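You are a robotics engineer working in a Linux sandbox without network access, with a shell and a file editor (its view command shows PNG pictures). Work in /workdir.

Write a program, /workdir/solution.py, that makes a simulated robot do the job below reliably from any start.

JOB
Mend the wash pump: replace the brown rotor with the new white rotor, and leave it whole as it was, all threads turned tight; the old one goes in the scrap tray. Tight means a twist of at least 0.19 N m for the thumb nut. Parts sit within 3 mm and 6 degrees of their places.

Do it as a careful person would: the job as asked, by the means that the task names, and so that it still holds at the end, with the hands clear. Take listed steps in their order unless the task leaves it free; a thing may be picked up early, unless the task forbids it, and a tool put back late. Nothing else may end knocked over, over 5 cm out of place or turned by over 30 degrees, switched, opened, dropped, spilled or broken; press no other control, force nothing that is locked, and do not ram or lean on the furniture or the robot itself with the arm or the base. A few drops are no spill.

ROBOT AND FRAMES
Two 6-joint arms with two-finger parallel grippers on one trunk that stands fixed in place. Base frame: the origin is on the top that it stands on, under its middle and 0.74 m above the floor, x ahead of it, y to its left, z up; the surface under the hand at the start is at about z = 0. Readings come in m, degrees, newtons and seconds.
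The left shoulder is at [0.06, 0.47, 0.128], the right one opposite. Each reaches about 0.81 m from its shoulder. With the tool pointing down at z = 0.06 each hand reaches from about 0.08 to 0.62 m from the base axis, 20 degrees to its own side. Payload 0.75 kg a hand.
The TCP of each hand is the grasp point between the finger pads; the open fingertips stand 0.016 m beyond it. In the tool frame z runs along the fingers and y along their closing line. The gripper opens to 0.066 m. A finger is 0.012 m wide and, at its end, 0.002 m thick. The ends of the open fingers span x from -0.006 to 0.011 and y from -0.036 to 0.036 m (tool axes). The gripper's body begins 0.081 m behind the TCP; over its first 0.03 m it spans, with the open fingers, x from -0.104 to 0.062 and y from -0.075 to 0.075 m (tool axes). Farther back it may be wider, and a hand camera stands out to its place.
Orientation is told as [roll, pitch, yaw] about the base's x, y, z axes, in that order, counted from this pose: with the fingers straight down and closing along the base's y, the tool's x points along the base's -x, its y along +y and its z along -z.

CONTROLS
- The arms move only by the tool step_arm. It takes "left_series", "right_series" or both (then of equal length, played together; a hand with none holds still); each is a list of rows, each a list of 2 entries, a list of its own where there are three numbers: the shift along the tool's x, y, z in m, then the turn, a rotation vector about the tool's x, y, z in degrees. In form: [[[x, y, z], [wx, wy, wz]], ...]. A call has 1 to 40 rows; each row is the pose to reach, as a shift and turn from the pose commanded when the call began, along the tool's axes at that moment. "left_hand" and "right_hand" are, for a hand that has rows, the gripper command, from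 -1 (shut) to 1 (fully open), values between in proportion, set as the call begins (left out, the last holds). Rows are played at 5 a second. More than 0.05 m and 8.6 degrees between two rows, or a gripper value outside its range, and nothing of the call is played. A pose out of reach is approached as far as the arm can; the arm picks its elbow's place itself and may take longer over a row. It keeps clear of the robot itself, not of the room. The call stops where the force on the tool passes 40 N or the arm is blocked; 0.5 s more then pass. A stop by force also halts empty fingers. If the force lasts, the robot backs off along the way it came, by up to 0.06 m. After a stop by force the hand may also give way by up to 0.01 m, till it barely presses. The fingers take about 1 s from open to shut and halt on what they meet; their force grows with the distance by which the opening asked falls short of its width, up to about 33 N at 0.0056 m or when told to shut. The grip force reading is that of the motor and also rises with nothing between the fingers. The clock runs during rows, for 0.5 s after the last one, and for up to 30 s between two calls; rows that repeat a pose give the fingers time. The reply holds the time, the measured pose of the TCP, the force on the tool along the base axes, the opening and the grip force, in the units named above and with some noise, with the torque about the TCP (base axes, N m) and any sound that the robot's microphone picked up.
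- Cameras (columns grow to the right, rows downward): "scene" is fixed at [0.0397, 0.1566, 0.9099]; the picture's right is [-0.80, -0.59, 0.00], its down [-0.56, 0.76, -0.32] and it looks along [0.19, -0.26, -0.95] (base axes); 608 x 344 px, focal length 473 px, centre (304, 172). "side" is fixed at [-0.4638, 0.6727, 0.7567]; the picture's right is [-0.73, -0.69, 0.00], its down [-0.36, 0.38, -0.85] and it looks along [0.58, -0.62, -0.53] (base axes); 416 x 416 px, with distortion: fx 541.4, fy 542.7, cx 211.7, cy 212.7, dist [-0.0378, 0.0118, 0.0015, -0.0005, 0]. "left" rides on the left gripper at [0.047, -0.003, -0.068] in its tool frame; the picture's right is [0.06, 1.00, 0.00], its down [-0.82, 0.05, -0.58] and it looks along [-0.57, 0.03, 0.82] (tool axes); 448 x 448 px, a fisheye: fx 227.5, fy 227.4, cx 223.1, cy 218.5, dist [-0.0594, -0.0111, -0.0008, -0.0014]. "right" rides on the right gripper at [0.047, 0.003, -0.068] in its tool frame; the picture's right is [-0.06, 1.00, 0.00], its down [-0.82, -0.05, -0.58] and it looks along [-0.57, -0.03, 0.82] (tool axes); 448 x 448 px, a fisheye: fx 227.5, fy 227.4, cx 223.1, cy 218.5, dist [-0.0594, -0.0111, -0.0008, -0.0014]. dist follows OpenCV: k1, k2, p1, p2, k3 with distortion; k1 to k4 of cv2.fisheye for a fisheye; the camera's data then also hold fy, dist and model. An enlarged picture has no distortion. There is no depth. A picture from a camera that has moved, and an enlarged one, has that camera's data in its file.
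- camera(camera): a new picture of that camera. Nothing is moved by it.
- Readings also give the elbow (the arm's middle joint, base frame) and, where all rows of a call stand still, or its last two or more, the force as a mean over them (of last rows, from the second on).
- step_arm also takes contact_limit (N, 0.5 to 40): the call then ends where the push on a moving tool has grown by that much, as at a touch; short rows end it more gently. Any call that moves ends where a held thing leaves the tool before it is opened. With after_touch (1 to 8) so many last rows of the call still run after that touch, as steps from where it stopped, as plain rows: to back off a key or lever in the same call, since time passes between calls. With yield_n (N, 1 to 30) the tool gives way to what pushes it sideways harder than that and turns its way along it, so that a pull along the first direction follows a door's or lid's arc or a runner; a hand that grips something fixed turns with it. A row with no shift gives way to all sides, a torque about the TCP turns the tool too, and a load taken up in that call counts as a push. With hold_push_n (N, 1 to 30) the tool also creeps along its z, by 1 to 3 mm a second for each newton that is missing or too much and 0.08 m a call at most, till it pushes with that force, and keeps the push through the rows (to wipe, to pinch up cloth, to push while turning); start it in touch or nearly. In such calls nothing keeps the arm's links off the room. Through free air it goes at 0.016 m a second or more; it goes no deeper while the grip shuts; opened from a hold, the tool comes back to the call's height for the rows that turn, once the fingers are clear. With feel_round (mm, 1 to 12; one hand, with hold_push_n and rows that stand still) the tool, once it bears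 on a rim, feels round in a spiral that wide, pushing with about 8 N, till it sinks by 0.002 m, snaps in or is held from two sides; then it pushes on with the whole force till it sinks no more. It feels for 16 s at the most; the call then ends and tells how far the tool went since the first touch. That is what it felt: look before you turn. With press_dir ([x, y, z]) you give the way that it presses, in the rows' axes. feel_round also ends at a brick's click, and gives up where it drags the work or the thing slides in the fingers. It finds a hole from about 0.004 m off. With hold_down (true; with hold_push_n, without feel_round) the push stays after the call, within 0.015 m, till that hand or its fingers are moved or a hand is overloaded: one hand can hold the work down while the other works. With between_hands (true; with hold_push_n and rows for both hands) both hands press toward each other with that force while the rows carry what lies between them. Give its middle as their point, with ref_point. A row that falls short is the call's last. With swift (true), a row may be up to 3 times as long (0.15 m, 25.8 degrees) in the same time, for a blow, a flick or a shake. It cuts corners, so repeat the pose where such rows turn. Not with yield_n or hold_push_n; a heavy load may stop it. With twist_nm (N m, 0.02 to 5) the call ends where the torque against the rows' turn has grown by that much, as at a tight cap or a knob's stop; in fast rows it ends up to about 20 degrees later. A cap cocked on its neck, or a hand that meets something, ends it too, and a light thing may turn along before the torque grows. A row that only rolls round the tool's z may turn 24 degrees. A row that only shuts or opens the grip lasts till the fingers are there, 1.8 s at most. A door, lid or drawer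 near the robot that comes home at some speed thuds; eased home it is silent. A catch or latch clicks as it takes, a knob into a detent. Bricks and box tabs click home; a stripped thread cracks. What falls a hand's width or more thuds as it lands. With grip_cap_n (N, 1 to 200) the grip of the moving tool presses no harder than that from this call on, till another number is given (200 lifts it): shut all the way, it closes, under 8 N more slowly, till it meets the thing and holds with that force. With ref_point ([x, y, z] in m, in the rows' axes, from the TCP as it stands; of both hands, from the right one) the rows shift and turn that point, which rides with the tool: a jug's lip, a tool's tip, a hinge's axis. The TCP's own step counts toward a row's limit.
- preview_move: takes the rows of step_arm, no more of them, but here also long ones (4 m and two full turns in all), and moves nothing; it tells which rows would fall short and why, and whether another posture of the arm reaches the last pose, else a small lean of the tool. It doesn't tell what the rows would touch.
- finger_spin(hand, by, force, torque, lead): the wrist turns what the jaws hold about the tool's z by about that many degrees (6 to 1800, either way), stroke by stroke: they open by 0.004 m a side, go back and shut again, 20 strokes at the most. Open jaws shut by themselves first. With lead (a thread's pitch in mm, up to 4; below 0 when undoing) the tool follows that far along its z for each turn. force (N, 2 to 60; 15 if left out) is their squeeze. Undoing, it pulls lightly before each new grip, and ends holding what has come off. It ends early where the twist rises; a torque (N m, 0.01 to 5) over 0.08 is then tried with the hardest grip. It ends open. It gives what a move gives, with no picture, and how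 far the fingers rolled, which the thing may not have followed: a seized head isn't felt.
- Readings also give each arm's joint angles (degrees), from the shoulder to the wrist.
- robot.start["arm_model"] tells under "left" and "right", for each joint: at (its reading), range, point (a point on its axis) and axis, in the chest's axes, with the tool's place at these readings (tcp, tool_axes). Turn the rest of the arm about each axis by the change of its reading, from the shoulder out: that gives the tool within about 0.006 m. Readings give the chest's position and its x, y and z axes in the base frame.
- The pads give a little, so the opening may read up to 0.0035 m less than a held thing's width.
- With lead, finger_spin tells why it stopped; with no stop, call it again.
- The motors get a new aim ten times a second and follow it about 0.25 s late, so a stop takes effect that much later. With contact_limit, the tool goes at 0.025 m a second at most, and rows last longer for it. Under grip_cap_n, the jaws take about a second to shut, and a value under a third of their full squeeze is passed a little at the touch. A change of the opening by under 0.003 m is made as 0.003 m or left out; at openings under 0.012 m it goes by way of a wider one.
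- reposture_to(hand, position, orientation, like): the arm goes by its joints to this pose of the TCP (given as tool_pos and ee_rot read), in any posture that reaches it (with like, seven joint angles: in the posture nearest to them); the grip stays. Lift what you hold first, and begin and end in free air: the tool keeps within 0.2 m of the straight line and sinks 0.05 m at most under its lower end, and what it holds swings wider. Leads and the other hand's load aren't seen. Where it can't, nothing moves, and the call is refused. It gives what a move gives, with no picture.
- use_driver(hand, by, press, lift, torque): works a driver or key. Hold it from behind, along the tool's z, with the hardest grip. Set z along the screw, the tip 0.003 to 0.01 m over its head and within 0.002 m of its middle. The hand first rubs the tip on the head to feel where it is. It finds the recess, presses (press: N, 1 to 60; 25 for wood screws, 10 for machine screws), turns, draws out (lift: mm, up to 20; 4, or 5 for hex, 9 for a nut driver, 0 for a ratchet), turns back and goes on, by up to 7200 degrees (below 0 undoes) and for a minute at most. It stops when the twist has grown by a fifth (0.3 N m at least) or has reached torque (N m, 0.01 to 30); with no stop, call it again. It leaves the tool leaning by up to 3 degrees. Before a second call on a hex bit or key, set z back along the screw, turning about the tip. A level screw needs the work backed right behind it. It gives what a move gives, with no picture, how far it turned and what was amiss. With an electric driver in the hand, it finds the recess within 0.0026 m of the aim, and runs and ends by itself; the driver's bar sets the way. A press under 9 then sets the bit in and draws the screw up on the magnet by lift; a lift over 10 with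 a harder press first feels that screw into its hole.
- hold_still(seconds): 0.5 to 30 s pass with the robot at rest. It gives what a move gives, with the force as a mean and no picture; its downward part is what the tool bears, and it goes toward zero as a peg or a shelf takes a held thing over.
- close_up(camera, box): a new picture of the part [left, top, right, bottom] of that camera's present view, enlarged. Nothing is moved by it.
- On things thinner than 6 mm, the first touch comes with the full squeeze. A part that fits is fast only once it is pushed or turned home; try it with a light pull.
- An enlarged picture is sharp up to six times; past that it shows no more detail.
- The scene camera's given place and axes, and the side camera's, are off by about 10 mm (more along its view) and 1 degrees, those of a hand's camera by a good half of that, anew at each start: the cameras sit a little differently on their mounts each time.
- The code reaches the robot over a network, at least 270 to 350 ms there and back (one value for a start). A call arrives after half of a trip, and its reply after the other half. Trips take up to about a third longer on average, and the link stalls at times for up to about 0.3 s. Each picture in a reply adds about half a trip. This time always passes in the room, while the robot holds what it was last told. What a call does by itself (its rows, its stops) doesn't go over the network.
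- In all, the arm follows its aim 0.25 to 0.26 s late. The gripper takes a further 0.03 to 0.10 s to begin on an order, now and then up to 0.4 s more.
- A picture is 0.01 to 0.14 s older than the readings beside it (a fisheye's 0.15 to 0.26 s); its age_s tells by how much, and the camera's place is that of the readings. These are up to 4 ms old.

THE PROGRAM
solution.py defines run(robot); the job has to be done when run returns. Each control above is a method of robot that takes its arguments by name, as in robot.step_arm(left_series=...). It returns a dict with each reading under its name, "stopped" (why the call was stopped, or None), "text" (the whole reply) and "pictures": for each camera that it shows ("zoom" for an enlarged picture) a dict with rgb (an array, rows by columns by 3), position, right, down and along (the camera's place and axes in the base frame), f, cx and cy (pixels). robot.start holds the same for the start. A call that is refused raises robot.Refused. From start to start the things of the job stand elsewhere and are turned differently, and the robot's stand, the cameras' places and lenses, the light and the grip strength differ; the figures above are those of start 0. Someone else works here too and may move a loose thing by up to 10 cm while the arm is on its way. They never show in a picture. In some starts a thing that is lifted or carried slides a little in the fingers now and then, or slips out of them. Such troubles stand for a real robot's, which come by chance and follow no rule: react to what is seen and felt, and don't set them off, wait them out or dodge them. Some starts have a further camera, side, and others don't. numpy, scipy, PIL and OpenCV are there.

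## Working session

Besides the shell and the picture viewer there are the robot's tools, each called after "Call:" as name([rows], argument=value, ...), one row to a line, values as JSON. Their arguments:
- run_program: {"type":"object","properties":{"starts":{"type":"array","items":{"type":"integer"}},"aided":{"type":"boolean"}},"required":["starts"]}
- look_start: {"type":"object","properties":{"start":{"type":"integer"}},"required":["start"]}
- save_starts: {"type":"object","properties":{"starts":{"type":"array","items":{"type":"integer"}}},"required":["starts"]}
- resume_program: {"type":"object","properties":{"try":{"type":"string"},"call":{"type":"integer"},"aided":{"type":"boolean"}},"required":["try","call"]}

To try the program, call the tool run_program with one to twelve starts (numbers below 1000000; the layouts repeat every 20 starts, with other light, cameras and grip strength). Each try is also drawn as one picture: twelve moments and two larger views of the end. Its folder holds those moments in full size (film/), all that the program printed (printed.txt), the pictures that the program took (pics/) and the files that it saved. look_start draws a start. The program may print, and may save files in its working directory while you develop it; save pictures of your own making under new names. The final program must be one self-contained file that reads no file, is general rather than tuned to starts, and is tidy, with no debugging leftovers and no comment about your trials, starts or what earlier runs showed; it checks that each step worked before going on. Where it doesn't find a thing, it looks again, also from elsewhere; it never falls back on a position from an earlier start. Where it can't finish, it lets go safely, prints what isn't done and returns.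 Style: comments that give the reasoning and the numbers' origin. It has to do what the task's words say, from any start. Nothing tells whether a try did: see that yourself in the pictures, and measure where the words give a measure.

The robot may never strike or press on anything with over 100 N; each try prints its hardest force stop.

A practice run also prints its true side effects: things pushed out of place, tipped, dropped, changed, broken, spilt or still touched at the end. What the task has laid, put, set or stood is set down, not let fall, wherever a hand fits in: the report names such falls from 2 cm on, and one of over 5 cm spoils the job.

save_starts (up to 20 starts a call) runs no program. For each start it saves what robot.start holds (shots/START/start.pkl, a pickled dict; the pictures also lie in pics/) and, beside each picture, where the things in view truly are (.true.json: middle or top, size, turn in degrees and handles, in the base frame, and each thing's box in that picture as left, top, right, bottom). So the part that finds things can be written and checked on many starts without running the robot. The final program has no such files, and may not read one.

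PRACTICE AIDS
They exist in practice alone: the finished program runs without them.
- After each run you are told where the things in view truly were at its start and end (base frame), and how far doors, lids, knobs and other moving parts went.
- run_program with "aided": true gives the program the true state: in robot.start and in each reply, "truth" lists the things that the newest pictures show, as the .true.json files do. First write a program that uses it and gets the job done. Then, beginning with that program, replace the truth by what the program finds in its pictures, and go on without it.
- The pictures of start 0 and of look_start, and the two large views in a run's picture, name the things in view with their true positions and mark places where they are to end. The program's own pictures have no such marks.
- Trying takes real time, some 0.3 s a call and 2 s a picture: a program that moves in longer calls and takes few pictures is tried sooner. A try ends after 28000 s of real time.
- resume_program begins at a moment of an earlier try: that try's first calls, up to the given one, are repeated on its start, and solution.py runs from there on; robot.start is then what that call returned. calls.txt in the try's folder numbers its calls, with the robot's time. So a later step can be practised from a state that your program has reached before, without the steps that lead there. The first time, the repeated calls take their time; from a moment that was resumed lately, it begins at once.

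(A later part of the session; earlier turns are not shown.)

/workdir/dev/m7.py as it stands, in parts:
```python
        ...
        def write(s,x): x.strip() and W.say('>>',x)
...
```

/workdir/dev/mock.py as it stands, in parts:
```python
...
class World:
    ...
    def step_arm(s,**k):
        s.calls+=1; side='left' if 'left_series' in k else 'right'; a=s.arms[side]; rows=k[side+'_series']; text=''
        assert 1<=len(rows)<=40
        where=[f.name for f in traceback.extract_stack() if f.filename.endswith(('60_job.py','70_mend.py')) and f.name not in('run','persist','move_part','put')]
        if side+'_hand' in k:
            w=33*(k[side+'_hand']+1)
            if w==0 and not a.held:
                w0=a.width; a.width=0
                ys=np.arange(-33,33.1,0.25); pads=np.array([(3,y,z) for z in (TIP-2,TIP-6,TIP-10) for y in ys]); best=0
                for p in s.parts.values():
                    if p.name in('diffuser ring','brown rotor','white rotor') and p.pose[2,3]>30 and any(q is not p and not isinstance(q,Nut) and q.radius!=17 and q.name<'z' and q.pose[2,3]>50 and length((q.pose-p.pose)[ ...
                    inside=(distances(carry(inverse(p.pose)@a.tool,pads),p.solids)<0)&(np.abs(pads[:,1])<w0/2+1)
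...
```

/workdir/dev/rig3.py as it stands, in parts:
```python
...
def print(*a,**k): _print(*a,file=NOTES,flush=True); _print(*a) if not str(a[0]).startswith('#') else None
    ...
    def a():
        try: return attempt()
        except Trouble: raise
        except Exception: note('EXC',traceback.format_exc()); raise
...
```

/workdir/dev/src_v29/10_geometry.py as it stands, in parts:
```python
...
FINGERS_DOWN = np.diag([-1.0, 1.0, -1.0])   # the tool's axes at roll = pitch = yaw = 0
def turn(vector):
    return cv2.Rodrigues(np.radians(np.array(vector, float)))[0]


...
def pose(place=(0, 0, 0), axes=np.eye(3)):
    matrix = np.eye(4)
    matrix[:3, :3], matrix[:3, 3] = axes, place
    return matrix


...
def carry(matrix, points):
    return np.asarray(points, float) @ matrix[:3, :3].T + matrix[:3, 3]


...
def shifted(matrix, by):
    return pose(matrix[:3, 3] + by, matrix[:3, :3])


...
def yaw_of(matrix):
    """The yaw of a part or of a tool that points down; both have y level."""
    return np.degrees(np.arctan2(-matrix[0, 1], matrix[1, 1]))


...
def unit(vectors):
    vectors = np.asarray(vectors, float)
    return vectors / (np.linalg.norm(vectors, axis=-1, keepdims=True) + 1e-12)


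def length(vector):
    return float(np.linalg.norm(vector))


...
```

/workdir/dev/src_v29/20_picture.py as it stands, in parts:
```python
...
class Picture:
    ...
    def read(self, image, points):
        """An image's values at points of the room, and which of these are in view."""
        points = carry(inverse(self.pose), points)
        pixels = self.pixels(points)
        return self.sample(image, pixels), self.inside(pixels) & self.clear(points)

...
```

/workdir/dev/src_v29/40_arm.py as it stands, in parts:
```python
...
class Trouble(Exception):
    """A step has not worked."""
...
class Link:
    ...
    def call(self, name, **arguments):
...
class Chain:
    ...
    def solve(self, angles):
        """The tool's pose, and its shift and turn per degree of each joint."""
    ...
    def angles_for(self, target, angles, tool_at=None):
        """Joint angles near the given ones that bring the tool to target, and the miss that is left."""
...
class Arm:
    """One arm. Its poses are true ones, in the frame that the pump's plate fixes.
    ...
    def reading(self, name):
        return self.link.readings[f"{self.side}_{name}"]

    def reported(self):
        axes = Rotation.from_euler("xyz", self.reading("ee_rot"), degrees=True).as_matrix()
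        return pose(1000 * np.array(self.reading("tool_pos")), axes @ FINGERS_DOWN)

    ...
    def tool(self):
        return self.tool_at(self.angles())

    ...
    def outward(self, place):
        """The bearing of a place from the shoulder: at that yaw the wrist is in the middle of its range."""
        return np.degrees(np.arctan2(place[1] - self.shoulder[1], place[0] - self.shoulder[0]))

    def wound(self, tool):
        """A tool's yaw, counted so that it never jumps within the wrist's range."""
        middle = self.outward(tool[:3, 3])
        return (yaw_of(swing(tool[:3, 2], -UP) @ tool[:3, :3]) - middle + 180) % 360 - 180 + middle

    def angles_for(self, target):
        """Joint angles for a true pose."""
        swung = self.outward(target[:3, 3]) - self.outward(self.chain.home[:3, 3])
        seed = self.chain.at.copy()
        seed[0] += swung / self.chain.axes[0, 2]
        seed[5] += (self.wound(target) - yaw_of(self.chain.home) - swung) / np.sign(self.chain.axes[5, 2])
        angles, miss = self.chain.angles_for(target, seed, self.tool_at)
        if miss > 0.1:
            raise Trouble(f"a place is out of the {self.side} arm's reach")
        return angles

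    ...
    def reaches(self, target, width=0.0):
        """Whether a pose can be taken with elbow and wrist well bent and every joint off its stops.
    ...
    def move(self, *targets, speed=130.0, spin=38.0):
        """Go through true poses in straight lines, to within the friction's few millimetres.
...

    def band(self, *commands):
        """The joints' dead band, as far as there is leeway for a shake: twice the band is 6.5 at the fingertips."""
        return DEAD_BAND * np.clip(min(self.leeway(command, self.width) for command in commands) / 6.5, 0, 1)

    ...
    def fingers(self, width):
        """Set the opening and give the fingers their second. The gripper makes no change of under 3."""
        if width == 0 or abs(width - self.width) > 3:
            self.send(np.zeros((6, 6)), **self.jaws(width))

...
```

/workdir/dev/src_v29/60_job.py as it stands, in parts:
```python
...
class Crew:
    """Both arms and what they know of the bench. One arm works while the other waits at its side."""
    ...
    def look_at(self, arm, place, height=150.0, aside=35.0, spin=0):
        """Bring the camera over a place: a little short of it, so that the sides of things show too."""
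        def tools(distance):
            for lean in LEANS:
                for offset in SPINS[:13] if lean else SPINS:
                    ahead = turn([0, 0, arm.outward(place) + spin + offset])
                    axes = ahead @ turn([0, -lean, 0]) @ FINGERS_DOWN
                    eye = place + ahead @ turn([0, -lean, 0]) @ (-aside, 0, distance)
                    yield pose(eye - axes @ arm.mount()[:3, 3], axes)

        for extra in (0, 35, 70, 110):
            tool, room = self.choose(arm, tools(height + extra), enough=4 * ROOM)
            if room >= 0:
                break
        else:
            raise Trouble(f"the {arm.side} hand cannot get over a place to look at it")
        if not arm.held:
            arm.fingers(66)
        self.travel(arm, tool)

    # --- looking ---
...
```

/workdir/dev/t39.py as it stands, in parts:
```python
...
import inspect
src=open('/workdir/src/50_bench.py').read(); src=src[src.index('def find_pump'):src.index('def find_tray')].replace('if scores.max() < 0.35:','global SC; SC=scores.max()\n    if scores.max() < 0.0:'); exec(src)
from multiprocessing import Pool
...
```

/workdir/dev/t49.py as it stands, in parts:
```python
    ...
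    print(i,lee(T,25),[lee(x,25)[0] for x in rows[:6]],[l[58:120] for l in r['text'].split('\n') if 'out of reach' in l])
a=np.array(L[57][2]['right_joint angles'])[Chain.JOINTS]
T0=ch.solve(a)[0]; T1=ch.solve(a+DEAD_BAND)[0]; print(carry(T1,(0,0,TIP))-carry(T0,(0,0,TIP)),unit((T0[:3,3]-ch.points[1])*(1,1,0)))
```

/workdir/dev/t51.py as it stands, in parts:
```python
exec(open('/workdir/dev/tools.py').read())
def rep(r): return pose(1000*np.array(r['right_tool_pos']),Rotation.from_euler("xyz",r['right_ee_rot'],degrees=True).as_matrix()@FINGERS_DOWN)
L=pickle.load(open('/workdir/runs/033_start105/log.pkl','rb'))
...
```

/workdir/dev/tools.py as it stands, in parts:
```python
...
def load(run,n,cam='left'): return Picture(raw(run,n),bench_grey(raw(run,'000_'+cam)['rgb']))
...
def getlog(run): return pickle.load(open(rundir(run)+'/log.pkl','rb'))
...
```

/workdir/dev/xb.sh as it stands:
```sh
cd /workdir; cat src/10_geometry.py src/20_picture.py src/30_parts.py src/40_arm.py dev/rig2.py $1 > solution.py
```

```bash
cd /workdir; export OMP_NUM_THREADS=1; python - <<'E'
def sub(f,old,new):
    f='/workdir/src/'+f; s=open(f).read(); assert s.count(old)==1,old; open(f,'w').write(s.replace(old,new))
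sub('40_arm.py','''        """Joint angles for a true pose."""
        swung = self.outward(target[:3, 3]) - self.outward(self.chain.home[:3, 3])
        seed = self.chain.at.copy()
        seed[0] += swung / self.chain.axes[0, 2]
        seed[5] += (self.wound(target) - yaw_of(self.chain.home) - swung) / np.sign(self.chain.axes[5, 2])
''','''        """Joint angles for a true pose, sought from a well bent posture: a stretched elbow could bend either way."""
        bearing, senses = self.outward(target[:3, 3]), np.sign(self.chain.axes[:, 2])
        seed = np.array([senses[0] * bearing, -5, 90, 0, 95, senses[5] * (self.wound(target) - bearing)])
''')
E
awk 'length>120' src/*.py
cat > dev/t57.py <<'E'
exec(open('/workdir/dev/tools.py').read())
def old(self,target):
    swung = self.outward(target[:3, 3]) - self.outward(self.chain.home[:3, 3])
    seed = self.chain.at.copy(); seed[0] += swung / self.chain.axes[0, 2]
    seed[5] += (self.wound(target) - yaw_of(self.chain.home) - swung) / np.sign(self.chain.axes[5, 2])
    angles, miss = self.chain.angles_for(target, seed, self.tool_at)
    if miss > 0.1: raise Trouble('')
    return angles
new=Arm.angles_for; rng=np.random.default_rng(0); import collections
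for n in (0,14,18,142):
    class R: start=pickle.load(open(f'/workdir/shots/{n}/start.pkl','rb'))
    c=Crew(R)
    for arm in (c.left,c.right):
        C=collections.Counter(); print(n,arm.side,arm.chain.solve(np.array([0,-5,90,0,95,0.]))[0][:3].round(1).ravel(),end=' ')
        for k in range(250):
            b=rng.uniform(-100,100); r=rng.uniform(120,680); a=turn([0,0,b])
            t=pose(arm.shoulder*(1,1,0)+a@(r,0,rng.uniform(5,300)),a@turn([0,0,rng.uniform(-180,180)])@turn([0,rng.uniform(-47,47)*(k%3>0),0])@FINGERS_DOWN)
            res=[]
            for f in (old,new):
                Arm.angles_for=f; res.append(f(arm,t) if arm.reaches(t) else None)
            C['none' if res[0] is None and res[1] is None else 'new only' if res[0] is None else 'old only' if res[1] is None else 'same' if np.abs(res[0]-res[1]).max()<0.1 else 'differ']+=1
        print(dict(C))
E
python dev/t57.py; echo "STOP=2" > dev/x6.py; sh dev/b.sh dev/x6.py
```

```text
0 left [ -1.   -0.    0.  392.   -0.    1.   -0.  470.2  -0.   -0.   -1.  258.6] {'none': 93, 'same': 157}
0 right [  -1.     0.     0.   392.     0.     1.     0.  -469.8   -0.     0.    -1.   258.6] {'same': 158, 'none': 92}
14 left [ -1.   -0.    0.  392.   -0.    1.    0.  470.1  -0.    0.   -1.  258.6] {'same': 162, 'none': 88}
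14 right [  -1.     0.     0.   392.     0.     1.    -0.  -470.    -0.    -0.    -1.   258.4] {'same': 138, 'none': 112}
18 left [ -1.   -0.    0.  392.1  -0.    1.    0.  470.   -0.    0.   -1.  258.4] {'same': 146, 'none': 104}
18 right [  -1.     0.     0.   392.1    0.     1.    -0.  -470.1   -0.    -0.    -1.   258.5] {'same': 163, 'none': 87}
142 left [ -1.   -0.    0.  392.3  -0.    1.   -0.  469.8  -0.   -0.   -1.  258.5] {'none': 101, 'same': 149}
142 right [  -1.     0.     0.   392.3    0.     1.     0.  -470.2   -0.     0.    -1.   258.5] {'new only': 155, 'none': 95}
```

Call:
run_program(starts=[142])

```text
start 142: the program ran to its end; ended at 17 s after 8 calls; force stops 0; side effects: none; picture: runs/041_start142/film.png
truly, at the start (base frame, m): pump motor middle [0.156, 0.08, 0.055], turned -90.0 degrees; white rotor middle [0.076, 0.204, 0.023], turned -120.0 degrees; pump housing middle [0.186, 0.08, 0.086], turned -90.0 degrees; thumb nut middle [0.17, 0.132, 0.097], turned -90.0 degrees; thumb nut middle [0.17, 0.028, 0.097], turned -90.0 degrees; brown rotor middle [0.17, 0.08, 0.055], turned -90.0 degrees; scrap top [0.23, -0.181, 0.004], turned -82.0 degrees; leaflet middle [0.456, -0.013, 0.133], turned -83.0 degrees; scrap tray middle [0.23, -0.181, 0.015], turned -82.0 degrees
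truly, at the end (base frame, m): pump motor middle [0.156, 0.08, 0.055], turned -90.0 degrees; white rotor middle [0.076, 0.204, 0.023], turned -120.0 degrees; pump housing middle [0.186, 0.08, 0.086], turned -90.0 degrees; thumb nut middle [0.17, 0.132, 0.097], turned -90.0 degrees; thumb nut middle [0.17, 0.028, 0.097], turned -90.0 degrees; brown rotor middle [0.17, 0.08, 0.055], turned -90.0 degrees; scrap top [0.23, -0.181, 0.004], turned -82.0 degrees; leaflet middle [0.456, -0.013, 0.133], turned -83.0 degrees; scrap tray middle [0.23, -0.181, 0.015], turned -82.0 degrees
the right arm was stopped: stopped in row 20 (right hand): the arm was blocked; the commanded pose is now the measured one; trying again
the right arm has not got where it was sent; trying again
the right arm has not got where it was sent; trying again
Stopped, since the right arm has not got where it was sent. Not done: find the pump, find the white rotor.
real 9 cpu 1
```

```bash
cd /workdir; export OMP_NUM_THREADS=1; python - <<'E'
exec(open('/workdir/dev/tools.py').read())
L=getlog(41)
for n,k,r in L: print(n,r.get('right_joint angles'),r.get('right_tool_pos'),r.get('stopped'))
class R: start=L[0][2]
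a=Crew(R).right
print([(e,round(length(carry(a.chain.solve(np.array([0,40,e,0,110,0.]))[0],(0,0,-200))-a.shoulder),1)) for e in range(2,40,3)])
def sub(f,old,new):
    f='/workdir/src/'+f; s=open(f).read(); assert s.count(old)==1,old; open(f,'w').write(s.replace(old,new))
sub('40_arm.py','''    def band(self, *commands):
''','''    def bend_elbow(self):
        """Draw a stretched arm in by its joints: on a straight move the elbow could bend the wrong way and jam."""
        if self.angles()[2] < 25:   # by the arm's model it is straight at 14
            target = shifted(self.reported(), 30 * unit((self.shoulder - self.tool[:3, 3]) * (1, 1, 0)))
            reply = self.link.call("reposture_to", hand=self.side, position=(target[:3, 3] / 1000).tolist(),
                                   orientation=list(self.reading("ee_rot")),
                                   like=np.insert(self.angles_for(target), 2, 0).tolist())
            self.aim = self.reported() if reply["stopped"] else target

    def band(self, *commands):
''')
sub('60_job.py','''            arm.fingers(66)
            arm.move(shifted(self.rest''','''            arm.fingers(66)
            arm.bend_elbow()
            arm.move(shifted(self.rest''')
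E
awk 'length>120' src/*.py; sh dev/b.sh dev/x6.py
```

```text
start [56.3, 50.8, 0.0, 10.4, 0.1, 121.0, 55.7] [0.3517, -0.0331, 0.2163] None
step_arm [56.3, 53.0, 0.0, 7.4, 0.1, 122.3, 55.7] [0.3527, -0.0315, 0.2097] None
step_arm [33.8, 49.5, 0.0, 1.2, 0.6, 126.8, 34.3] [0.4811, -0.1861, 0.2677] stopped in row 20 (right hand): the arm was blocked; the commanded pose is now the measured one
step_arm [33.8, 49.5, 0.0, 1.6, 0.6, 126.7, 34.3] [0.481, -0.1857, 0.2664] None
step_arm [33.8, 49.5, 0.0, 1.6, 0.6, 126.7, 34.3] [0.481, -0.1858, 0.2664] None
step_arm [33.8, 49.5, 0.0, 1.6, 0.6, 126.7, 34.3] [0.481, -0.1858, 0.2665] None
step_arm [33.8, 49.5, 0.0, 1.6, 0.6, 126.7, 34.3] [0.481, -0.1858, 0.2665] None
step_arm [33.8, 49.5, 0.0, 1.6, 0.6, 126.7, 34.3] [0.4809, -0.1859, 0.2666] None
step_arm [33.8, 49.5, 0.0, 1.6, 0.6, 126.7, 34.3] [0.4809, -0.1859, 0.2667] None
[(2, 603.8), (5, 604.9), (8, 605.6), (11, 605.8), (14, 605.7), (17, 605.1), (20, 604.1), (23, 602.7), (26, 600.8), (29, 598.6), (32, 596.0), (35, 592.9), (38, 589.4)]
```

Call:
run_program(starts=[142,14])

```text
start 142: the program ran to its end; ended at 68 s after 32 calls; force stops 0; side effects: none; picture: runs/042_start142/film.png
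truly, at the start (base frame, m): pump motor middle [0.156, 0.08, 0.055], turned -90.0 degrees; white rotor middle [0.076, 0.204, 0.023], turned -120.0 degrees; pump housing middle [0.186, 0.08, 0.086], turned -90.0 degrees; thumb nut middle [0.17, 0.132, 0.097], turned -90.0 degrees; thumb nut middle [0.17, 0.028, 0.097], turned -90.0 degrees; brown rotor middle [0.17, 0.08, 0.055], turned -90.0 degrees; scrap top [0.23, -0.181, 0.004], turned -82.0 degrees; leaflet middle [0.456, -0.013, 0.133], turned -83.0 degrees; scrap tray middle [0.23, -0.181, 0.015], turned -82.0 degrees
truly, at the end (base frame, m): pump motor middle [0.156, 0.08, 0.055], turned -90.0 degrees; white rotor middle [0.076, 0.204, 0.023], turned -120.0 degrees; pump housing middle [0.186, 0.08, 0.086], turned -90.0 degrees; thumb nut middle [0.17, 0.132, 0.097], turned -90.0 degrees; thumb nut middle [0.17, 0.028, 0.097], turned -90.0 degrees; brown rotor middle [0.17, 0.08, 0.055], turned -90.0 degrees; scrap top [0.23, -0.181, 0.004], turned -82.0 degrees; scrap tray middle [0.23, -0.181, 0.015], turned -82.0 degrees; leaflet middle [0.456, -0.013, 0.133], turned -83.0 degrees
the right arm was stopped: stopped in row 20 (right hand): the arm was blocked; the commanded pose is now the measured one; trying again
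The pump is mended; twist on the nuts: 0.00 N m and 0.00 N m
real 56 cpu 13

start 14: the program ran to its end; ended at 63 s after 31 calls; force stops 0; side effects: none; picture: runs/042_start14/film.png
truly, at the start (base frame, m): pump motor middle [0.256, 0.13, 0.055], turned -90.0 degrees; white rotor middle [0.102, -0.04, 0.023], turned -34.0 degrees; diffuser ring middle [0.27, 0.13, 0.071], turned -90.0 degrees; pump housing middle [0.286, 0.13, 0.086], turned -90.0 degrees; thumb nut middle [0.27, 0.182, 0.097], turned -90.0 degrees; thumb nut middle [0.27, 0.078, 0.097], turned -90.0 degrees; brown rotor middle [0.27, 0.13, 0.055], turned -90.0 degrees; scrap top [0.364, -0.123, 0.004], turned -101.0 degrees; scrap tray middle [0.364, -0.123, 0.015], turned -101.0 degrees; leaflet middle [0.608, 0.014, 0.133], turned -80.0 degrees
truly, at the end (base frame, m): pump motor middle [0.256, 0.13, 0.055], turned -90.0 degrees; white rotor middle [0.102, -0.04, 0.023], turned -34.0 degrees; diffuser ring middle [0.27, 0.13, 0.071], turned -90.0 degrees; pump housing middle [0.286, 0.13, 0.086], turned -90.0 degrees; thumb nut middle [0.27, 0.182, 0.097], turned -90.0 degrees; thumb nut middle [0.27, 0.078, 0.097], turned -90.0 degrees; brown rotor middle [0.27, 0.13, 0.055], turned -90.0 degrees; scrap top [0.364, -0.123, 0.004], turned -101.0 degrees; scrap tray middle [0.364, -0.123, 0.015], turned -101.0 degrees
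The pump is mended; twist on the nuts: 0.00 N m and 0.00 N m
real 56 cpu 15
```

```bash
cd /workdir; export OMP_NUM_THREADS=1; python - <<'E'
exec(open('/workdir/dev/tools.py').read())
for r in ('/workdir/runs/042_start142','/workdir/runs/042_start14'):
    L=getlog(r); print(r)
    for n,k,r in L[:11]: print(n,[x for x in k if 'series' in x] or k,r.get('clock'),r.get('right_joint angles'),r.get('right_tool_pos'),r.get('right_ee_rot'),r.get('stopped'), r['text'][:200].replace('\n',' / ') if n=='reposture_to' else '')
E
```

```text
/workdir/runs/042_start142
start {} 0.0 [56.3, 50.8, 0.0, 10.4, 0.1, 121.0, 55.7] [0.3517, -0.0331, 0.2163] [-1.8, 1.2, 0.5] None 
step_arm ['left_series'] 2.8 [56.3, 53.0, 0.0, 7.4, 0.1, 122.3, 55.7] [0.3527, -0.0315, 0.2097] [-2.2, 1.5, 0.5] None 
reposture_to {'hand': 'right', 'position': [0.33605768114329815, -0.05646063346695878, 0.2097], 'orientation': [-2.2, 1.5, 0.5], 'like': [56.29120365020448, 32.9156955770026, 0.0, 45.21026779710751, 0.04164175171475141, 104.5656507439016, 55.72670861956655]} 4.6 [56.3, 55.1, 0.0, 2.1, 0.1, 126.7, 55.7] [0.348, -0.0387, 0.2139] [-3.2, 2.2, 0.5] None clock: 4.6 / left_tool_pos: [0.3016, 0.4695, 0.2403] / left_ee_rot: [0.0, -0.1, 0.3] / left_contact_force: [3.5, -0.6, 2.0] / left_torque: [0.01, 0.07, 0.06] / left_width: 0.066 / left_grip_force: 0.0 / left_joint 
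step_arm ['right_series'] 10.0 [34.2, 51.1, 0.0, 1.9, -0.5, 126.5, 34.0] [0.4846, -0.1832, 0.2514] [0.0, -0.7, -0.1] stopped in row 20 (right hand): the arm was blocked; the commanded pose is now the measured one 
step_arm ['left_series'] 11.7 [34.2, 50.8, 0.0, 2.1, -0.5, 126.8, 34.0] [0.4832, -0.1842, 0.2528] [-0.1, -0.5, -0.1] None 
reposture_to {'hand': 'right', 'position': [0.4583473483497953, -0.20100314571601316, 0.2528], 'orientation': [-0.1, -0.5, -0.1], 'like': [34.20521546077531, 27.712938339803525, 0.0, 45.50387330929422, -0.3533341375634819, 106.46620973522754, 34.158595219715416]} 13.7 [34.2, 29.4, 0.0, 45.1, -0.4, 106.5, 34.1] [0.462, -0.1986, 0.2407] [-0.8, 0.5, -0.1] None clock: 13.7 / left_tool_pos: [0.3018, 0.4693, 0.2398] / left_ee_rot: [0.0, -0.2, 0.3] / left_contact_force: [1.4, -0.3, 0.0] / left_torque: [0.04, 0.09, 0.02] / left_width: 0.066 / left_grip_force: 0.0 / left_joint
step_arm ['right_series'] 17.8 [0.5, -21.6, 0.0, 110.4, -0.2, 92.1, 0.7] [0.3017, -0.4686, 0.2353] [-0.2, 0.9, -0.2] None 
camera {'camera': 'scene'} None None None None None 
camera {'camera': 'scene'} None None None None None 
step_arm ['left_series'] 23.8 [0.4, -21.7, 0.0, 110.6, -0.2, 92.1, 0.6] [0.301, -0.4686, 0.2349] [-0.2, 1.0, -0.3] None 
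close_up {'camera': 'left', 'box': [114, 88, 330, 312]} None None None None None 
/workdir/runs/042_start14
start {} 0.0 [56.1, 45.3, 0.0, 19.0, 0.1, 117.2, 55.6] [0.3503, -0.0384, 0.2272] [-1.1, 0.8, 0.4] None 
step_arm ['left_series'] 3.8 [56.1, 45.4, 0.0, 18.7, 0.1, 117.4, 55.6] [0.3502, -0.0384, 0.2273] [-1.2, 0.8, 0.5] None 
reposture_to {'hand': 'right', 'position': [0.33345664850559753, -0.06329297452565458, 0.2273], 'orientation': [-1.2, 0.8, 0.5], 'like': [56.078640166556795, 30.537222959895676, 0.0, 45.80700208492729, 0.023563523831742306, 105.1193138998213, 55.526052059448105]} 5.3 [56.0, 32.3, 0.0, 46.8, 0.0, 105.0, 55.5] [0.3343, -0.0628, 0.2072] [-3.4, 2.3, 0.4] None clock: 5.3 / left_tool_pos: [0.3005, 0.4703, 0.2384] / left_ee_rot: [-0.4, 0.4, 0.1] / left_contact_force: [5.2, 0.2, 2.7] / left_torque: [0.01, 0.08, -0.01] / left_width: 0.066 / left_grip_force: 0.0 / left_joint 
step_arm ['right_series'] 10.0 [0.3, -21.9, 0.0, 110.2, -0.3, 92.6, 0.2] [0.3003, -0.4701, 0.2379] [-0.3, 0.8, 0.0] None 
camera {'camera': 'scene'} None None None None None 
camera {'camera': 'scene'} None None None None None 
step_arm ['right_series'] 16.1 [0.2, -22.0, 0.0, 110.3, -0.3, 92.6, 0.2] [0.2998, -0.4703, 0.2376] [-0.3, 0.9, 0.0] None 
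close_up {'camera': 'right', 'box': [114, 88, 329, 311]} None None None None None 
step_arm ['right_series'] 21.8 [68.5, 20.7, 0.0, 64.6, 1.2, 73.4, 1.2] [0.2519, 0.0275, 0.2258] [1.7, -21.2, 66.8] None 
step_arm ['right_series'] 23.6 [70.0, 25.4, 0.0, 65.2, 0.4, 66.9, -0.8] [0.25, 0.0556, 0.1866] [0.1, -22.6, 70.6] None 
camera {'camera': 'right'} None None None None None 
```

```bash
cd /workdir; ls src; wc -l src/*.py; grep -n "bend_elbow" src/*.py; cat dev/b.sh dev/x6.py
```

```text
10_geometry.py
20_picture.py
30_parts.py
40_arm.py
50_bench.py
60_job.py
70_mend.py
   104 src/10_geometry.py
   293 src/20_picture.py
   335 src/30_parts.py
   349 src/40_arm.py
   200 src/50_bench.py
   261 src/60_job.py
   660 src/70_mend.py
  2202 total
src/40_arm.py:289:    def bend_elbow(self):
src/60_job.py:230:            arm.bend_elbow()
cd /workdir; (cat src/*.py; echo "TRACE='calibrate find identify plan_righting lift park seat scrap back_off'.split()"; cat dev/rig3.py $1 $2) > solution.py; python -c "import ast;ast.parse(open('solution.py').read())"
STOP=2
```

```bash
cd /workdir; cat src/40_arm.py
```

```text
# ---------------------------------------------------------------------------
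# The arms.
# ---------------------------------------------------------------------------

class Trouble(Exception):
    """A step has not worked."""


class Slip(Trouble):
    """A part has left the fingers. That comes by chance, so it is no reason to give up."""


TROUBLES = (Trouble, ValueError, cv2.error)   # a fit that breaks down on an odd picture is worth another try too


class Link:
    """The robot's calls, with the newest readings kept."""

    def __init__(self, robot):
        self.robot, self.readings = robot, robot.start

    def call(self, name, **arguments):
        try:
            reply = getattr(self.robot, name)(**arguments)
        except self.robot.Refused as refusal:
            raise Trouble(f"the robot has refused a call: {refusal}") from None
        if "left_tool_pos" in reply:
            self.readings = reply
        return reply


class Chain:
    """The arm as its motors report it. The third of the seven joints is a dummy."""

    JOINTS = [0, 1, 3, 4, 5, 6]

    def __init__(self, start, side):
        model, chest = start["arm_model"][side], 1000 * np.array(start["chest position"])
        self.at = np.array(model["at"])[self.JOINTS]
        self.range = np.array(model["range"])[self.JOINTS]
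        self.points = 1000 * np.array(model["point"])[self.JOINTS] + chest
        self.axes = unit(np.array(model["axis"])[self.JOINTS])
        self.home = pose(1000 * np.array(model["tcp"]) + chest, turn(turn_vector(np.array(model["tool_axes"]).T)))

    def solve(self, angles):
        """The tool's pose, and its shift and turn per degree of each joint."""
        link, points, axes = np.eye(4), [], []
        for point, axis, angle in zip(self.points, self.axes, angles - self.at):
            points.append(carry(link, point))
            axes.append(link[:3, :3] @ axis)
            spin = turn(axis * angle)
            link = link @ pose(point - spin @ point, spin)
        tool = link @ self.home
        return tool, np.vstack([np.radians(np.cross(axes, tool[:3, 3] - np.array(points))).T, np.array(axes).T])

    def angles_for(self, target, angles, tool_at=None):
        """Joint angles near the given ones that bring the tool to target, and the miss that is left."""
        for _ in range(30):
            tool, slopes = self.solve(angles)
            miss = gap(target, tool_at(angles) if tool_at else tool)
            if length(miss) < 0.003:
                break
            step = np.linalg.solve(slopes.T @ slopes + 0.002 * np.eye(6), slopes.T @ miss)
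            angles = np.clip(angles + step * min(1, 25 / np.abs(step).max()), *self.range.T)
        return angles, length(miss)


# How far each joint's command can change before friction lets it move (degrees).
DEAD_BAND = np.array([0.45, 0.8, -0.85, 0.25, 0.35, 0.4])
# A shake that dies away from twice the dead band leaves each joint in its middle.
WIGGLE = np.linspace(2.0, 0.55, 22) * (-1) ** np.arange(22)

# What is not known of an arm at first, one standard deviation: six joint offsets,
# the sag at shoulder and elbow, where it stands, how its camera sits about the
# fingertips, and a last trim that holds only near the newest picture.
DOUBTS = np.array([2.5, 0.6, 0.6, 3, 2, 2.5, 0.4, 0.3, 25, 25, 1.5,
                   0.3, 0.3, 0.4, 0.4, 0.4, 0.15, 0.5, 0.5, 0.5, 0.12, 0.12, 0.12])
TRIM = slice(17, 23)


class Arm:
    """One arm. Its poses are true ones, in the frame that the pump's plate fixes.

    The motors' readings are off by millimetres and degrees, but smoothly so. A
    Kalman filter learns the errors from each picture of the plate, and between
    pictures the corrected readings are good to a few tenths of a millimetre.
    """

    def __init__(self, link, side):
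        self.link, self.side = link, side
        self.chain = Chain(link.robot.start, side)
        first = link.robot.start["pictures"][side]
        self.grey = bench_grey(first["rgb"])
        self.lens = Picture(first, self.grey)
        self.told_mount = inverse(self.reported()) @ self.lens.told
        self.finger_mount = self.told_mount
        self.errors, self.covariance = np.zeros(len(DOUBTS)), np.diag(DOUBTS ** 2)
        self.aim = self.reported()   # the commanded pose, from which rows are counted
        self.droop = np.zeros(6)     # what to add to the joints' command so that they arrive
        self.drag = []               # the wrist's torque readings after turning freely: its own friction
        self.held, self.held_width = None, 0.0
        self.learnt = False
        self.foot = Foot("foot", pose(self.shoulder * (1, 1, 0)))

    # --- readings ---

    def reading(self, name):
        return self.link.readings[f"{self.side}_{name}"]

    def reported(self):
        axes = Rotation.from_euler("xyz", self.reading("ee_rot"), degrees=True).as_matrix()
        return pose(1000 * np.array(self.reading("tool_pos")), axes @ FINGERS_DOWN)

    def angles(self, reported=None):
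        rounded = np.array(self.reading("joint angles"))[Chain.JOINTS]
        return self.chain.angles_for(self.reported() if reported is None else reported, rounded)[0]

    @property
    def width(self):
        return 1000 * self.reading("width")

    @property
    def has_lost(self):
        """Whether the fingers have shut farther than a part that only turns in them would let them."""
        return self.held is not None and self.width < self.held_width - 7

    @property
    def tool(self):
        return self.tool_at(self.angles())

    @property
    def shoulder(self):
        return self.chain.points[1] + self.errors[8:11]

    # --- the true arm ---

    def tool_at(self, angles, errors=None):
        """The tool's true pose at joint readings."""
        errors = self.errors if errors is None else errors
        levers = self.chain.solve(angles)[1][2, 1:3] / 6   # about 1 at the usual reach
        tool = self.chain.solve(angles + errors[:6] + np.r_[0, errors[6:8] * levers, 0, 0, 0])[0]
        return bridged(shifted(tool, errors[8:11]), errors[TRIM])

    def mount(self, errors=None):
        """The camera's pose in the tool's frame."""
        errors = self.errors if errors is None else errors
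        return pose((0, 0, TIP)) @ nudge(errors[11:17]) @ pose((0, 0, -TIP)) @ self.finger_mount

    def outward(self, place):
        """The bearing of a place from the shoulder: at that yaw the wrist is in the middle of its range."""
        return np.degrees(np.arctan2(place[1] - self.shoulder[1], place[0] - self.shoulder[0]))

    def wound(self, tool):
        """A tool's yaw, counted so that it never jumps within the wrist's range."""
        middle = self.outward(tool[:3, 3])
        return (yaw_of(swing(tool[:3, 2], -UP) @ tool[:3, :3]) - middle + 180) % 360 - 180 + middle

    def angles_for(self, target):
        """Joint angles for a true pose, sought from a well bent posture: a stretched elbow could bend either way."""
        bearing, senses = self.outward(target[:3, 3]), np.sign(self.chain.axes[:, 2])
        seed = np.array([senses[0] * bearing, -5, 90, 0, 95, senses[5] * (self.wound(target) - bearing)])
        angles, miss = self.chain.angles_for(target, seed, self.tool_at)
        if miss > 0.1:
            raise Trouble(f"a place is out of the {self.side} arm's reach")
        return angles

    def leeway(self, command, width, barred=Foot.solids):
        """How far the hand is from being stopped at the arm's foot; the robot judges that by the joints' command."""
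        local = hand_points(width)
        points = carry(self.chain.solve(command)[0], local) - self.chain.points[1] * (1, 1, 0)
        return (distances(points, barred) - hand_margins(local)).min() - 3

    def reaches(self, target, width=0.0):
        """Whether a pose can be taken with elbow and wrist well bent and every joint off its stops.

        By the arm's model the wrist lies 200 behind the TCP and gets 606 from the shoulder at most.
        Nearer than 200, the hand meets the arm's own base.
        """
        wrist = length(carry(target, (0, 0, -200)) - self.shoulder)
        if not 200 < wrist < 592 or abs(self.wound(target) - self.outward(target[:3, 3])) > 158:
            return False
        try:
            angles = self.angles_for(target)
        except Trouble:
            return False
        off_stops = angles[4] > 15 and np.abs(angles[:, None] - self.chain.range).min() > 6
        return off_stops and self.leeway(angles + self.droop, width, Foot.solids + Foot.pillar) > 0

    def learn(self, picture, plate, fit):
        """Update the errors from a fit of the plate, whose pose is known."""
        self.errors[TRIM] = 0
        self.covariance[TRIM, :] = self.covariance[:, TRIM] = 0
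        self.covariance[TRIM, TRIM] = np.diag(DOUBTS[TRIM] ** 2)

        def miss(errors):
            camera = self.tool_at(picture.angles, errors) @ self.mount(errors)
            return six_of(inverse(fit.view) @ inverse(camera) @ plate.pose)

        noise = 2 * fit.covariance + np.diag([0.05, 0.05, 0.1, 0.03, 0.03, 0.03]) ** 2
        errors = self.errors
        for _ in range(3):
            now = miss(errors)
            slopes = np.stack([(miss(errors + 0.01 * e) - now) / 0.01 for e in np.eye(len(errors))], 1)
            gain = self.covariance @ slopes.T @ np.linalg.inv(slopes @ self.covariance @ slopes.T + noise)
            errors = self.errors - gain @ (now + slopes @ (self.errors - errors))
        self.errors, self.covariance = errors, self.covariance - gain @ slopes @ self.covariance
        self.learnt = True

    # --- the hand's camera ---

    def picture(self, points=None):
        """The whole fisheye view, or an enlargement that just holds the points."""
        if points is None:
            data = self.link.call("camera", camera=self.side)["pictures"][self.side]
            self.grey = bench_grey(data["rgb"])
        else:
            box = self.box_for(carry(inverse(self.tool @ self.mount()), points))
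            data = self.link.call("close_up", camera=self.side, box=box)["pictures"]["zoom"]
        picture = Picture(data, self.grey)
        picture.angles = self.angles(picture.told @ inverse(self.told_mount))
        picture.pose, picture.hand = self.tool_at(picture.angles) @ self.mount(), (self.mount(), self.width)
        return picture

    def box_for(self, points):
        """The fisheye box whose undistorted enlargement spans points in the camera's frame."""
        flat = np.clip(points[:, :2] / np.maximum(points[:, 2:], 1), -1.45, 1.45)
        middle, half = (flat.max(0) + flat.min(0)) / 2, max(np.ptp(flat, axis=0).max() / 2, 0.16)
        wanted = np.clip([middle - half, middle + half], -1.45, 1.45)
        box = self.lens.pixels(np.c_[wanted, [1, 1]])
        for _ in range(15):
            rim = np.stack(np.meshgrid(*np.linspace(*box, 5).T), -1).reshape(-1, 2)
            rays = self.lens.rays(rim)
            flat = rays[:, :2] / rays[:, 2:]
            spanned = np.array([flat.min(0), flat.max(0)])
            box += 0.5 * self.lens.focal * (np.arctan(wanted) - np.arctan(spanned))
        box[1] = np.maximum(box[1], box[0] + 20)
        return [int(v) for v in np.clip(np.rint(box), 0, self.lens.size).ravel()]

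    # --- moves ---

    def send(self, rows, **options):
        """Play rows of shift and turn, 5 a second. Tells why the call was stopped, if it was."""
        series = [[(row[:3] / 1000).tolist(), row[3:].tolist()] for row in rows]
        reply = self.link.call("step_arm", **{f"{self.side}_series": series}, **options)
        self.aim = self.aim @ nudge(rows[-1])
        if reply["stopped"]:
            self.aim = self.reported()
        elif "out of reach" in reply["text"]:   # then the robot's command has stayed behind as well
            self.aim = self.chain.solve(self.angles() + self.droop)[0]
        if self.held:
            self.held.pose = self.tool @ self.held.grip
        return reply["stopped"]

    def play(self, commands):
        """Send commanded poses as rows. Any stop is a trouble."""
        stopped = self.send([six_of(inverse(self.aim) @ command) for command in commands])
        if self.has_lost:
            raise Slip(f"the {self.held.name} has slipped out of the fingers")
        if stopped:
            raise Trouble(f"the {self.side} arm was stopped: {stopped}")

    def between(self, start, end, share):
        """A pose on the straight way; yaw and lean are blended apart, so that the wrist stays in its range."""
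        leans = np.array([turn_vector(swing(-UP, tool[:3, 2])) for tool in (start, end)])
        weights = np.array([1 - share, share])
        level = pointing_down(weights @ [start[:3, 3], end[:3, 3]], weights @ [self.wound(start), self.wound(end)])
        return bridged(level, np.r_[0, 0, 0, weights @ leans])

    def move(self, *targets, speed=130.0, spin=38.0):
        """Go through true poses in straight lines, to within the friction's few millimetres.

        The speeds are per second, and keep a row well under its limits of 50 mm and 8.6 degrees.
        """
        commands, last = [], self.aim
        for target in targets:
            end = self.chain.solve(self.angles_for(target) + self.droop)[0]
            tenths = [self.between(last, end, share) for share in np.linspace(0, 1, 11)]
            steps = map(gap, tenths[1:], tenths)
            seconds = 10 * max(max(length(step[:3]) / speed, length(step[3:]) / spin) for step in steps)
            count = int(5 * seconds) + 1
            commands += [self.between(last, end, share) for share in np.arange(1, count + 1) / count] + [end]
            last = end
        for first in range(0, len(commands), 20):   # 20 rows turn by less than half a turn
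            self.play(commands[first:first + 20])
        if length(gap(last, self.reported())[:3]) > 40:
            raise Trouble(f"the {self.side} arm has not got where it was sent")

    def bend_elbow(self):
        """Draw a stretched arm in by its joints: on a straight move the elbow could bend the wrong way and jam."""
        if self.angles()[2] < 25:   # by the arm's model it is straight at 14
            target = shifted(self.reported(), 30 * unit((self.shoulder - self.tool[:3, 3]) * (1, 1, 0)))
            reply = self.link.call("reposture_to", hand=self.side, position=(target[:3, 3] / 1000).tolist(),
                                   orientation=list(self.reading("ee_rot")),
                                   like=np.insert(self.angles_for(target), 2, 0).tolist())
            self.aim = self.reported() if reply["stopped"] else target

    def band(self, *commands):
        """The joints' dead band, as far as there is leeway for a shake: twice the band is 6.5 at the fingertips."""
        return DEAD_BAND * np.clip(min(self.leeway(command, self.width) for command in commands) / 6.5, 0, 1)

    def shake_to(self, target):
        """Go to a near pose with a dying shake, which undoes the joints' friction. Tells what each joint lacks."""
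        angles = self.angles_for(target)
        start = self.chain.angles_for(self.aim, self.angles())[0]
        end = angles + self.droop
        shares, band = np.minimum(1, np.arange(1, len(WIGGLE) + 2) / 8), self.band(start, end)
        commands = [self.chain.solve(start + share * (end - start) + shake * band)[0]
                    for share, shake in zip(shares, np.r_[WIGGLE, 0])]
        self.play(commands)
        if length(gap(commands[-1], self.aim)) > 0.1:
            raise Trouble(f"the robot has kept its {self.side} hand from a place")
        return angles - self.angles()

    def glide(self, target, speed=20.0):
        """A short straight move with the friction made up for: good to about a millimetre sideways."""
        angles = self.angles_for(target)
        start, end = self.chain.angles_for(self.aim, self.angles())[0], angles + self.droop
        way = length(self.chain.solve(end)[0][:3, 3] - self.aim[:3, 3])
        count, band = int(np.clip(2 * np.ceil(2.5 * way / speed), 4, 38)), self.band(start, end)
        lead = 0.45 * np.abs(band) * np.clip((end - start) / 0.15, -1, 1)
        path = [start + (end - start) * (k + 1) / count + lead + 0.7 * (-1) ** k * band for k in range(count)]
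        self.play([self.chain.solve(joints)[0] for joints in path + [end]])

    def settle(self, target, within=0.8, height=2.0, point=(0, 0, TIP)):
        """Bring a point of the tool to its place in free air, learning the droop on the way."""
        if length(gap(target, self.tool)) > 15:
            self.move(target)
        for attempt in range(7):
            self.droop += (0.7 if attempt == 0 else 0.45) * self.shake_to(target)
            miss = carry(target, point) - carry(self.tool, point)
            if length(miss[:2]) < within * (1 + 0.1 * attempt) and abs(miss[2]) < height * (1 + 0.1 * attempt):
                break

    def jaws(self, width):
        """The argument that sets the opening; 0 shuts the fingers on what they meet, with about 33 N."""
        return {f"{self.side}_hand": float(np.clip(width / 33 - 1, -1, 1))}

    def fingers(self, width):
        """Set the opening and give the fingers their second. The gripper makes no change of under 3."""
        if width == 0 or abs(width - self.width) > 3:
            self.send(np.zeros((6, 6)), **self.jaws(width))

    def roll(self, by, pace, width=None, rise=0.0, **options):
        """Turn the wrist alone, counterclockwise from above, by pace degrees a row; first set the fingers if asked."""
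        shares = np.linspace(0, 1, int(np.ceil(abs(by) / pace)) + 1)[1:]
        if width is not None:
            shares, options = np.r_[np.zeros(4), shares], {**options, **self.jaws(width)}
        return self.send([share * np.array([0, 0, -rise, 0, 0, -by]) for share in shares], **options)
```

```bash
cd /workdir; sed -n 205,261p src/60_job.py; ls runs 2>/dev/null | tail -5; ls
```

```text
        """A wide picture from on high, taken as near a place as the arm gets with ease."""
        away = (place - arm.shoulder) * (1, 1, 0)
        self.look_at(arm, arm.shoulder * (1, 1, 0) + unit(away) * np.clip(length(away), 220, 510), 330, 0)
        return self.survey(arm)

    def wide_pictures(self):
        """Ever more views of the bench: the working hand's, the fixed camera's, then both hands' from on high."""
        if self.working:
            yield self.survey(self.working)
            self.travel(self.working, self.rest_pose(self.working))
        yield from self.scene_pictures()
        for x, y in ((250, 200), (250, -200), (280, 20), (80, 230), (80, -230), (350, 400)):   # each shows some 500
            place = np.array([x, y, 0])
            arm = self.nearer_arm(place)
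            if self.plate.pose is not None:
                self.use(arm)
            elif self.working:
                self.travel(self.working, self.rest_pose(self.working))
            self.working = arm
            yield self.overlook(arm, place)

    def set_up(self):
        """Move the arms out of the fixed camera's view and find the pump, which fixes the frame."""
        for arm in (self.left, self.right):
            arm.fingers(66)
            arm.bend_elbow()
            arm.move(shifted(self.rest_pose(arm), max(0.0, arm.tool[2, 3] - 240) * UP), self.rest_pose(arm))
        for picture in self.wide_pictures():
            self.plate.pose = self.motor.pose = find_pump(picture)
            if self.plate.pose is not None:
                return
        raise Trouble("the pump is nowhere to be seen")

    def calibrate(self, arm):
        """Find where the camera sits on the hand, then learn the arm's errors from views of the plate."""
        for turned in (0, 60, -60, 120):
            self.travel(arm, self.rest_pose(arm) @ upright((0, 0, 0), turned))
            picture = arm.picture(carry(arm.tool, [(x, y, TIP - 5) for x in (-15, 20) for y in (-50, 50)]))
            fit = best_fit(picture, lambda view: finger_outline(arm.width), inverse(arm.told_mount),
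                           [8, 8, 8, 0.5, 0.5, 0.5], 60, (0, -8, 8, -16, 16))
            if fit.share > 0.75:
                arm.finger_mount = inverse(fit.view)
                break
        else:
            raise Trouble(f"the {arm.side} camera does not show the fingers")
        views = 0   # four that differ in height and spin tell the errors apart; the last two are spares
        for view in ((290, 40, 0), (230, 110, 0), (240, 10, 70), (240, 10, -70), (300, 80, 40), (200, 40, 0)):
            if views < 4:
                self.look_at(arm, self.plate.pose[:3, 3], *view)
                views += self.see_plate(arm, None if arm.learnt else find_pump(arm.picture()))
                if arm.learnt:
                    self.survey(arm)
        if views < 2:
            raise Trouble(f"the {arm.side} camera does not show the pump's plate")
        self.mast.pose = pose(np.mean([each.errors[8:11] for each in (self.left, self.right) if each.learnt], axis=0))
        for each in (self.left, self.right):
            each.foot.pose = pose((each.shoulder if each.learnt else carry(self.mast.pose, each.shoulder)) * (1, 1, 0))
039_start142
039_start143
041_start142
042_start14
042_start142
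dev
pics
runs
shots
solution.py
src
start0
summ.py
```

```bash
cd /workdir; cat runs/042_start142/calls.txt | cut -c1-260 | head -20; echo; cat runs/042_start142/printed.txt | cut -c1-300 | head -40; cat > /tmp/q.py <<'E'
import sys; sys.path.insert(0,'dev')
from tools import *
for r in ('042_start142','042_start14'):
    log=getlog(r)
    for i,e in enumerate(log[:8]):
        print(r,i,type(e), (list(e.keys()) if isinstance(e,dict) else [type(x) for x in e]))
        break
E
python /tmp/q.py; grep -n "def getlog" -A8 dev/tools.py
```

```text
1 2.8 s step_arm
2 4.6 s reposture_to
3 10.0 s step_arm
4 11.7 s step_arm
5 13.7 s reposture_to
6 17.8 s step_arm
7 18.2 s camera
8 22.1 s camera
9 23.8 s step_arm
10 24.2 s close_up
11 29.6 s step_arm
12 30.0 s camera
13 30.9 s close_up
14 31.8 s camera
15 35.8 s step_arm
16 36.2 s close_up
17 36.9 s camera
18 41.1 s step_arm
19 41.5 s close_up
20 42.2 s camera

the right arm was stopped: stopped in row 20 (right hand): the arm was blocked; the commanded pose is now the measured one; trying again
The pump is mended; twist on the nuts: 0.00 N m and 0.00 N m
real 56 cpu 13
26:def getlog(run): return pickle.load(open(rundir(run)+'/log.pkl','rb'))
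27-def logpic(LOG,n,cam='left'):
28-    r=LOG[n][2]['pictures']; d=r.get('zoom') or r.get(cam) or list(r.values())[0]
29-    return Picture(d,bench_grey(LOG[0][2]['pictures'][cam]['rgb']))
30-def notepic(LOG,n):
31-    note=LOG[n][2]['note']; p=logpic(LOG,n,note['side']); p.camera=note['camera']; p.note=note; p.n=n; return p
32-def rect(p,c,z,half=36,k=11):
33-    g=np.arange(-half*k,half*k)/k; X,Y=np.meshgrid(g,g)
34-    P=np.stack([c[0]-Y,c[1]-X,0*X+z],-1); u=p.pixels(carry(inverse(p.camera),P.reshape(-1,3))).reshape(X.shape+(2,))Traceback (most recent call last):
  File "/tmp/q.py", line 4, in <module>
    log=getlog(r)
  File "/workdir/dev/tools.py", line 26, in getlog
    def getlog(run): return pickle.load(open(rundir(run)+'/log.pkl','rb'))
                                             ~~~~~~^^^^^
  File "/workdir/dev/tools.py", line 4, in rundir
    def rundir(run): return glob.glob(f'/workdir/runs/{int(run):03d}_*')[0] if not str(run).startswith('/') else run
                                                       ~~~^^^^^
ValueError: invalid literal for int() with base 10: '042_start142'
```

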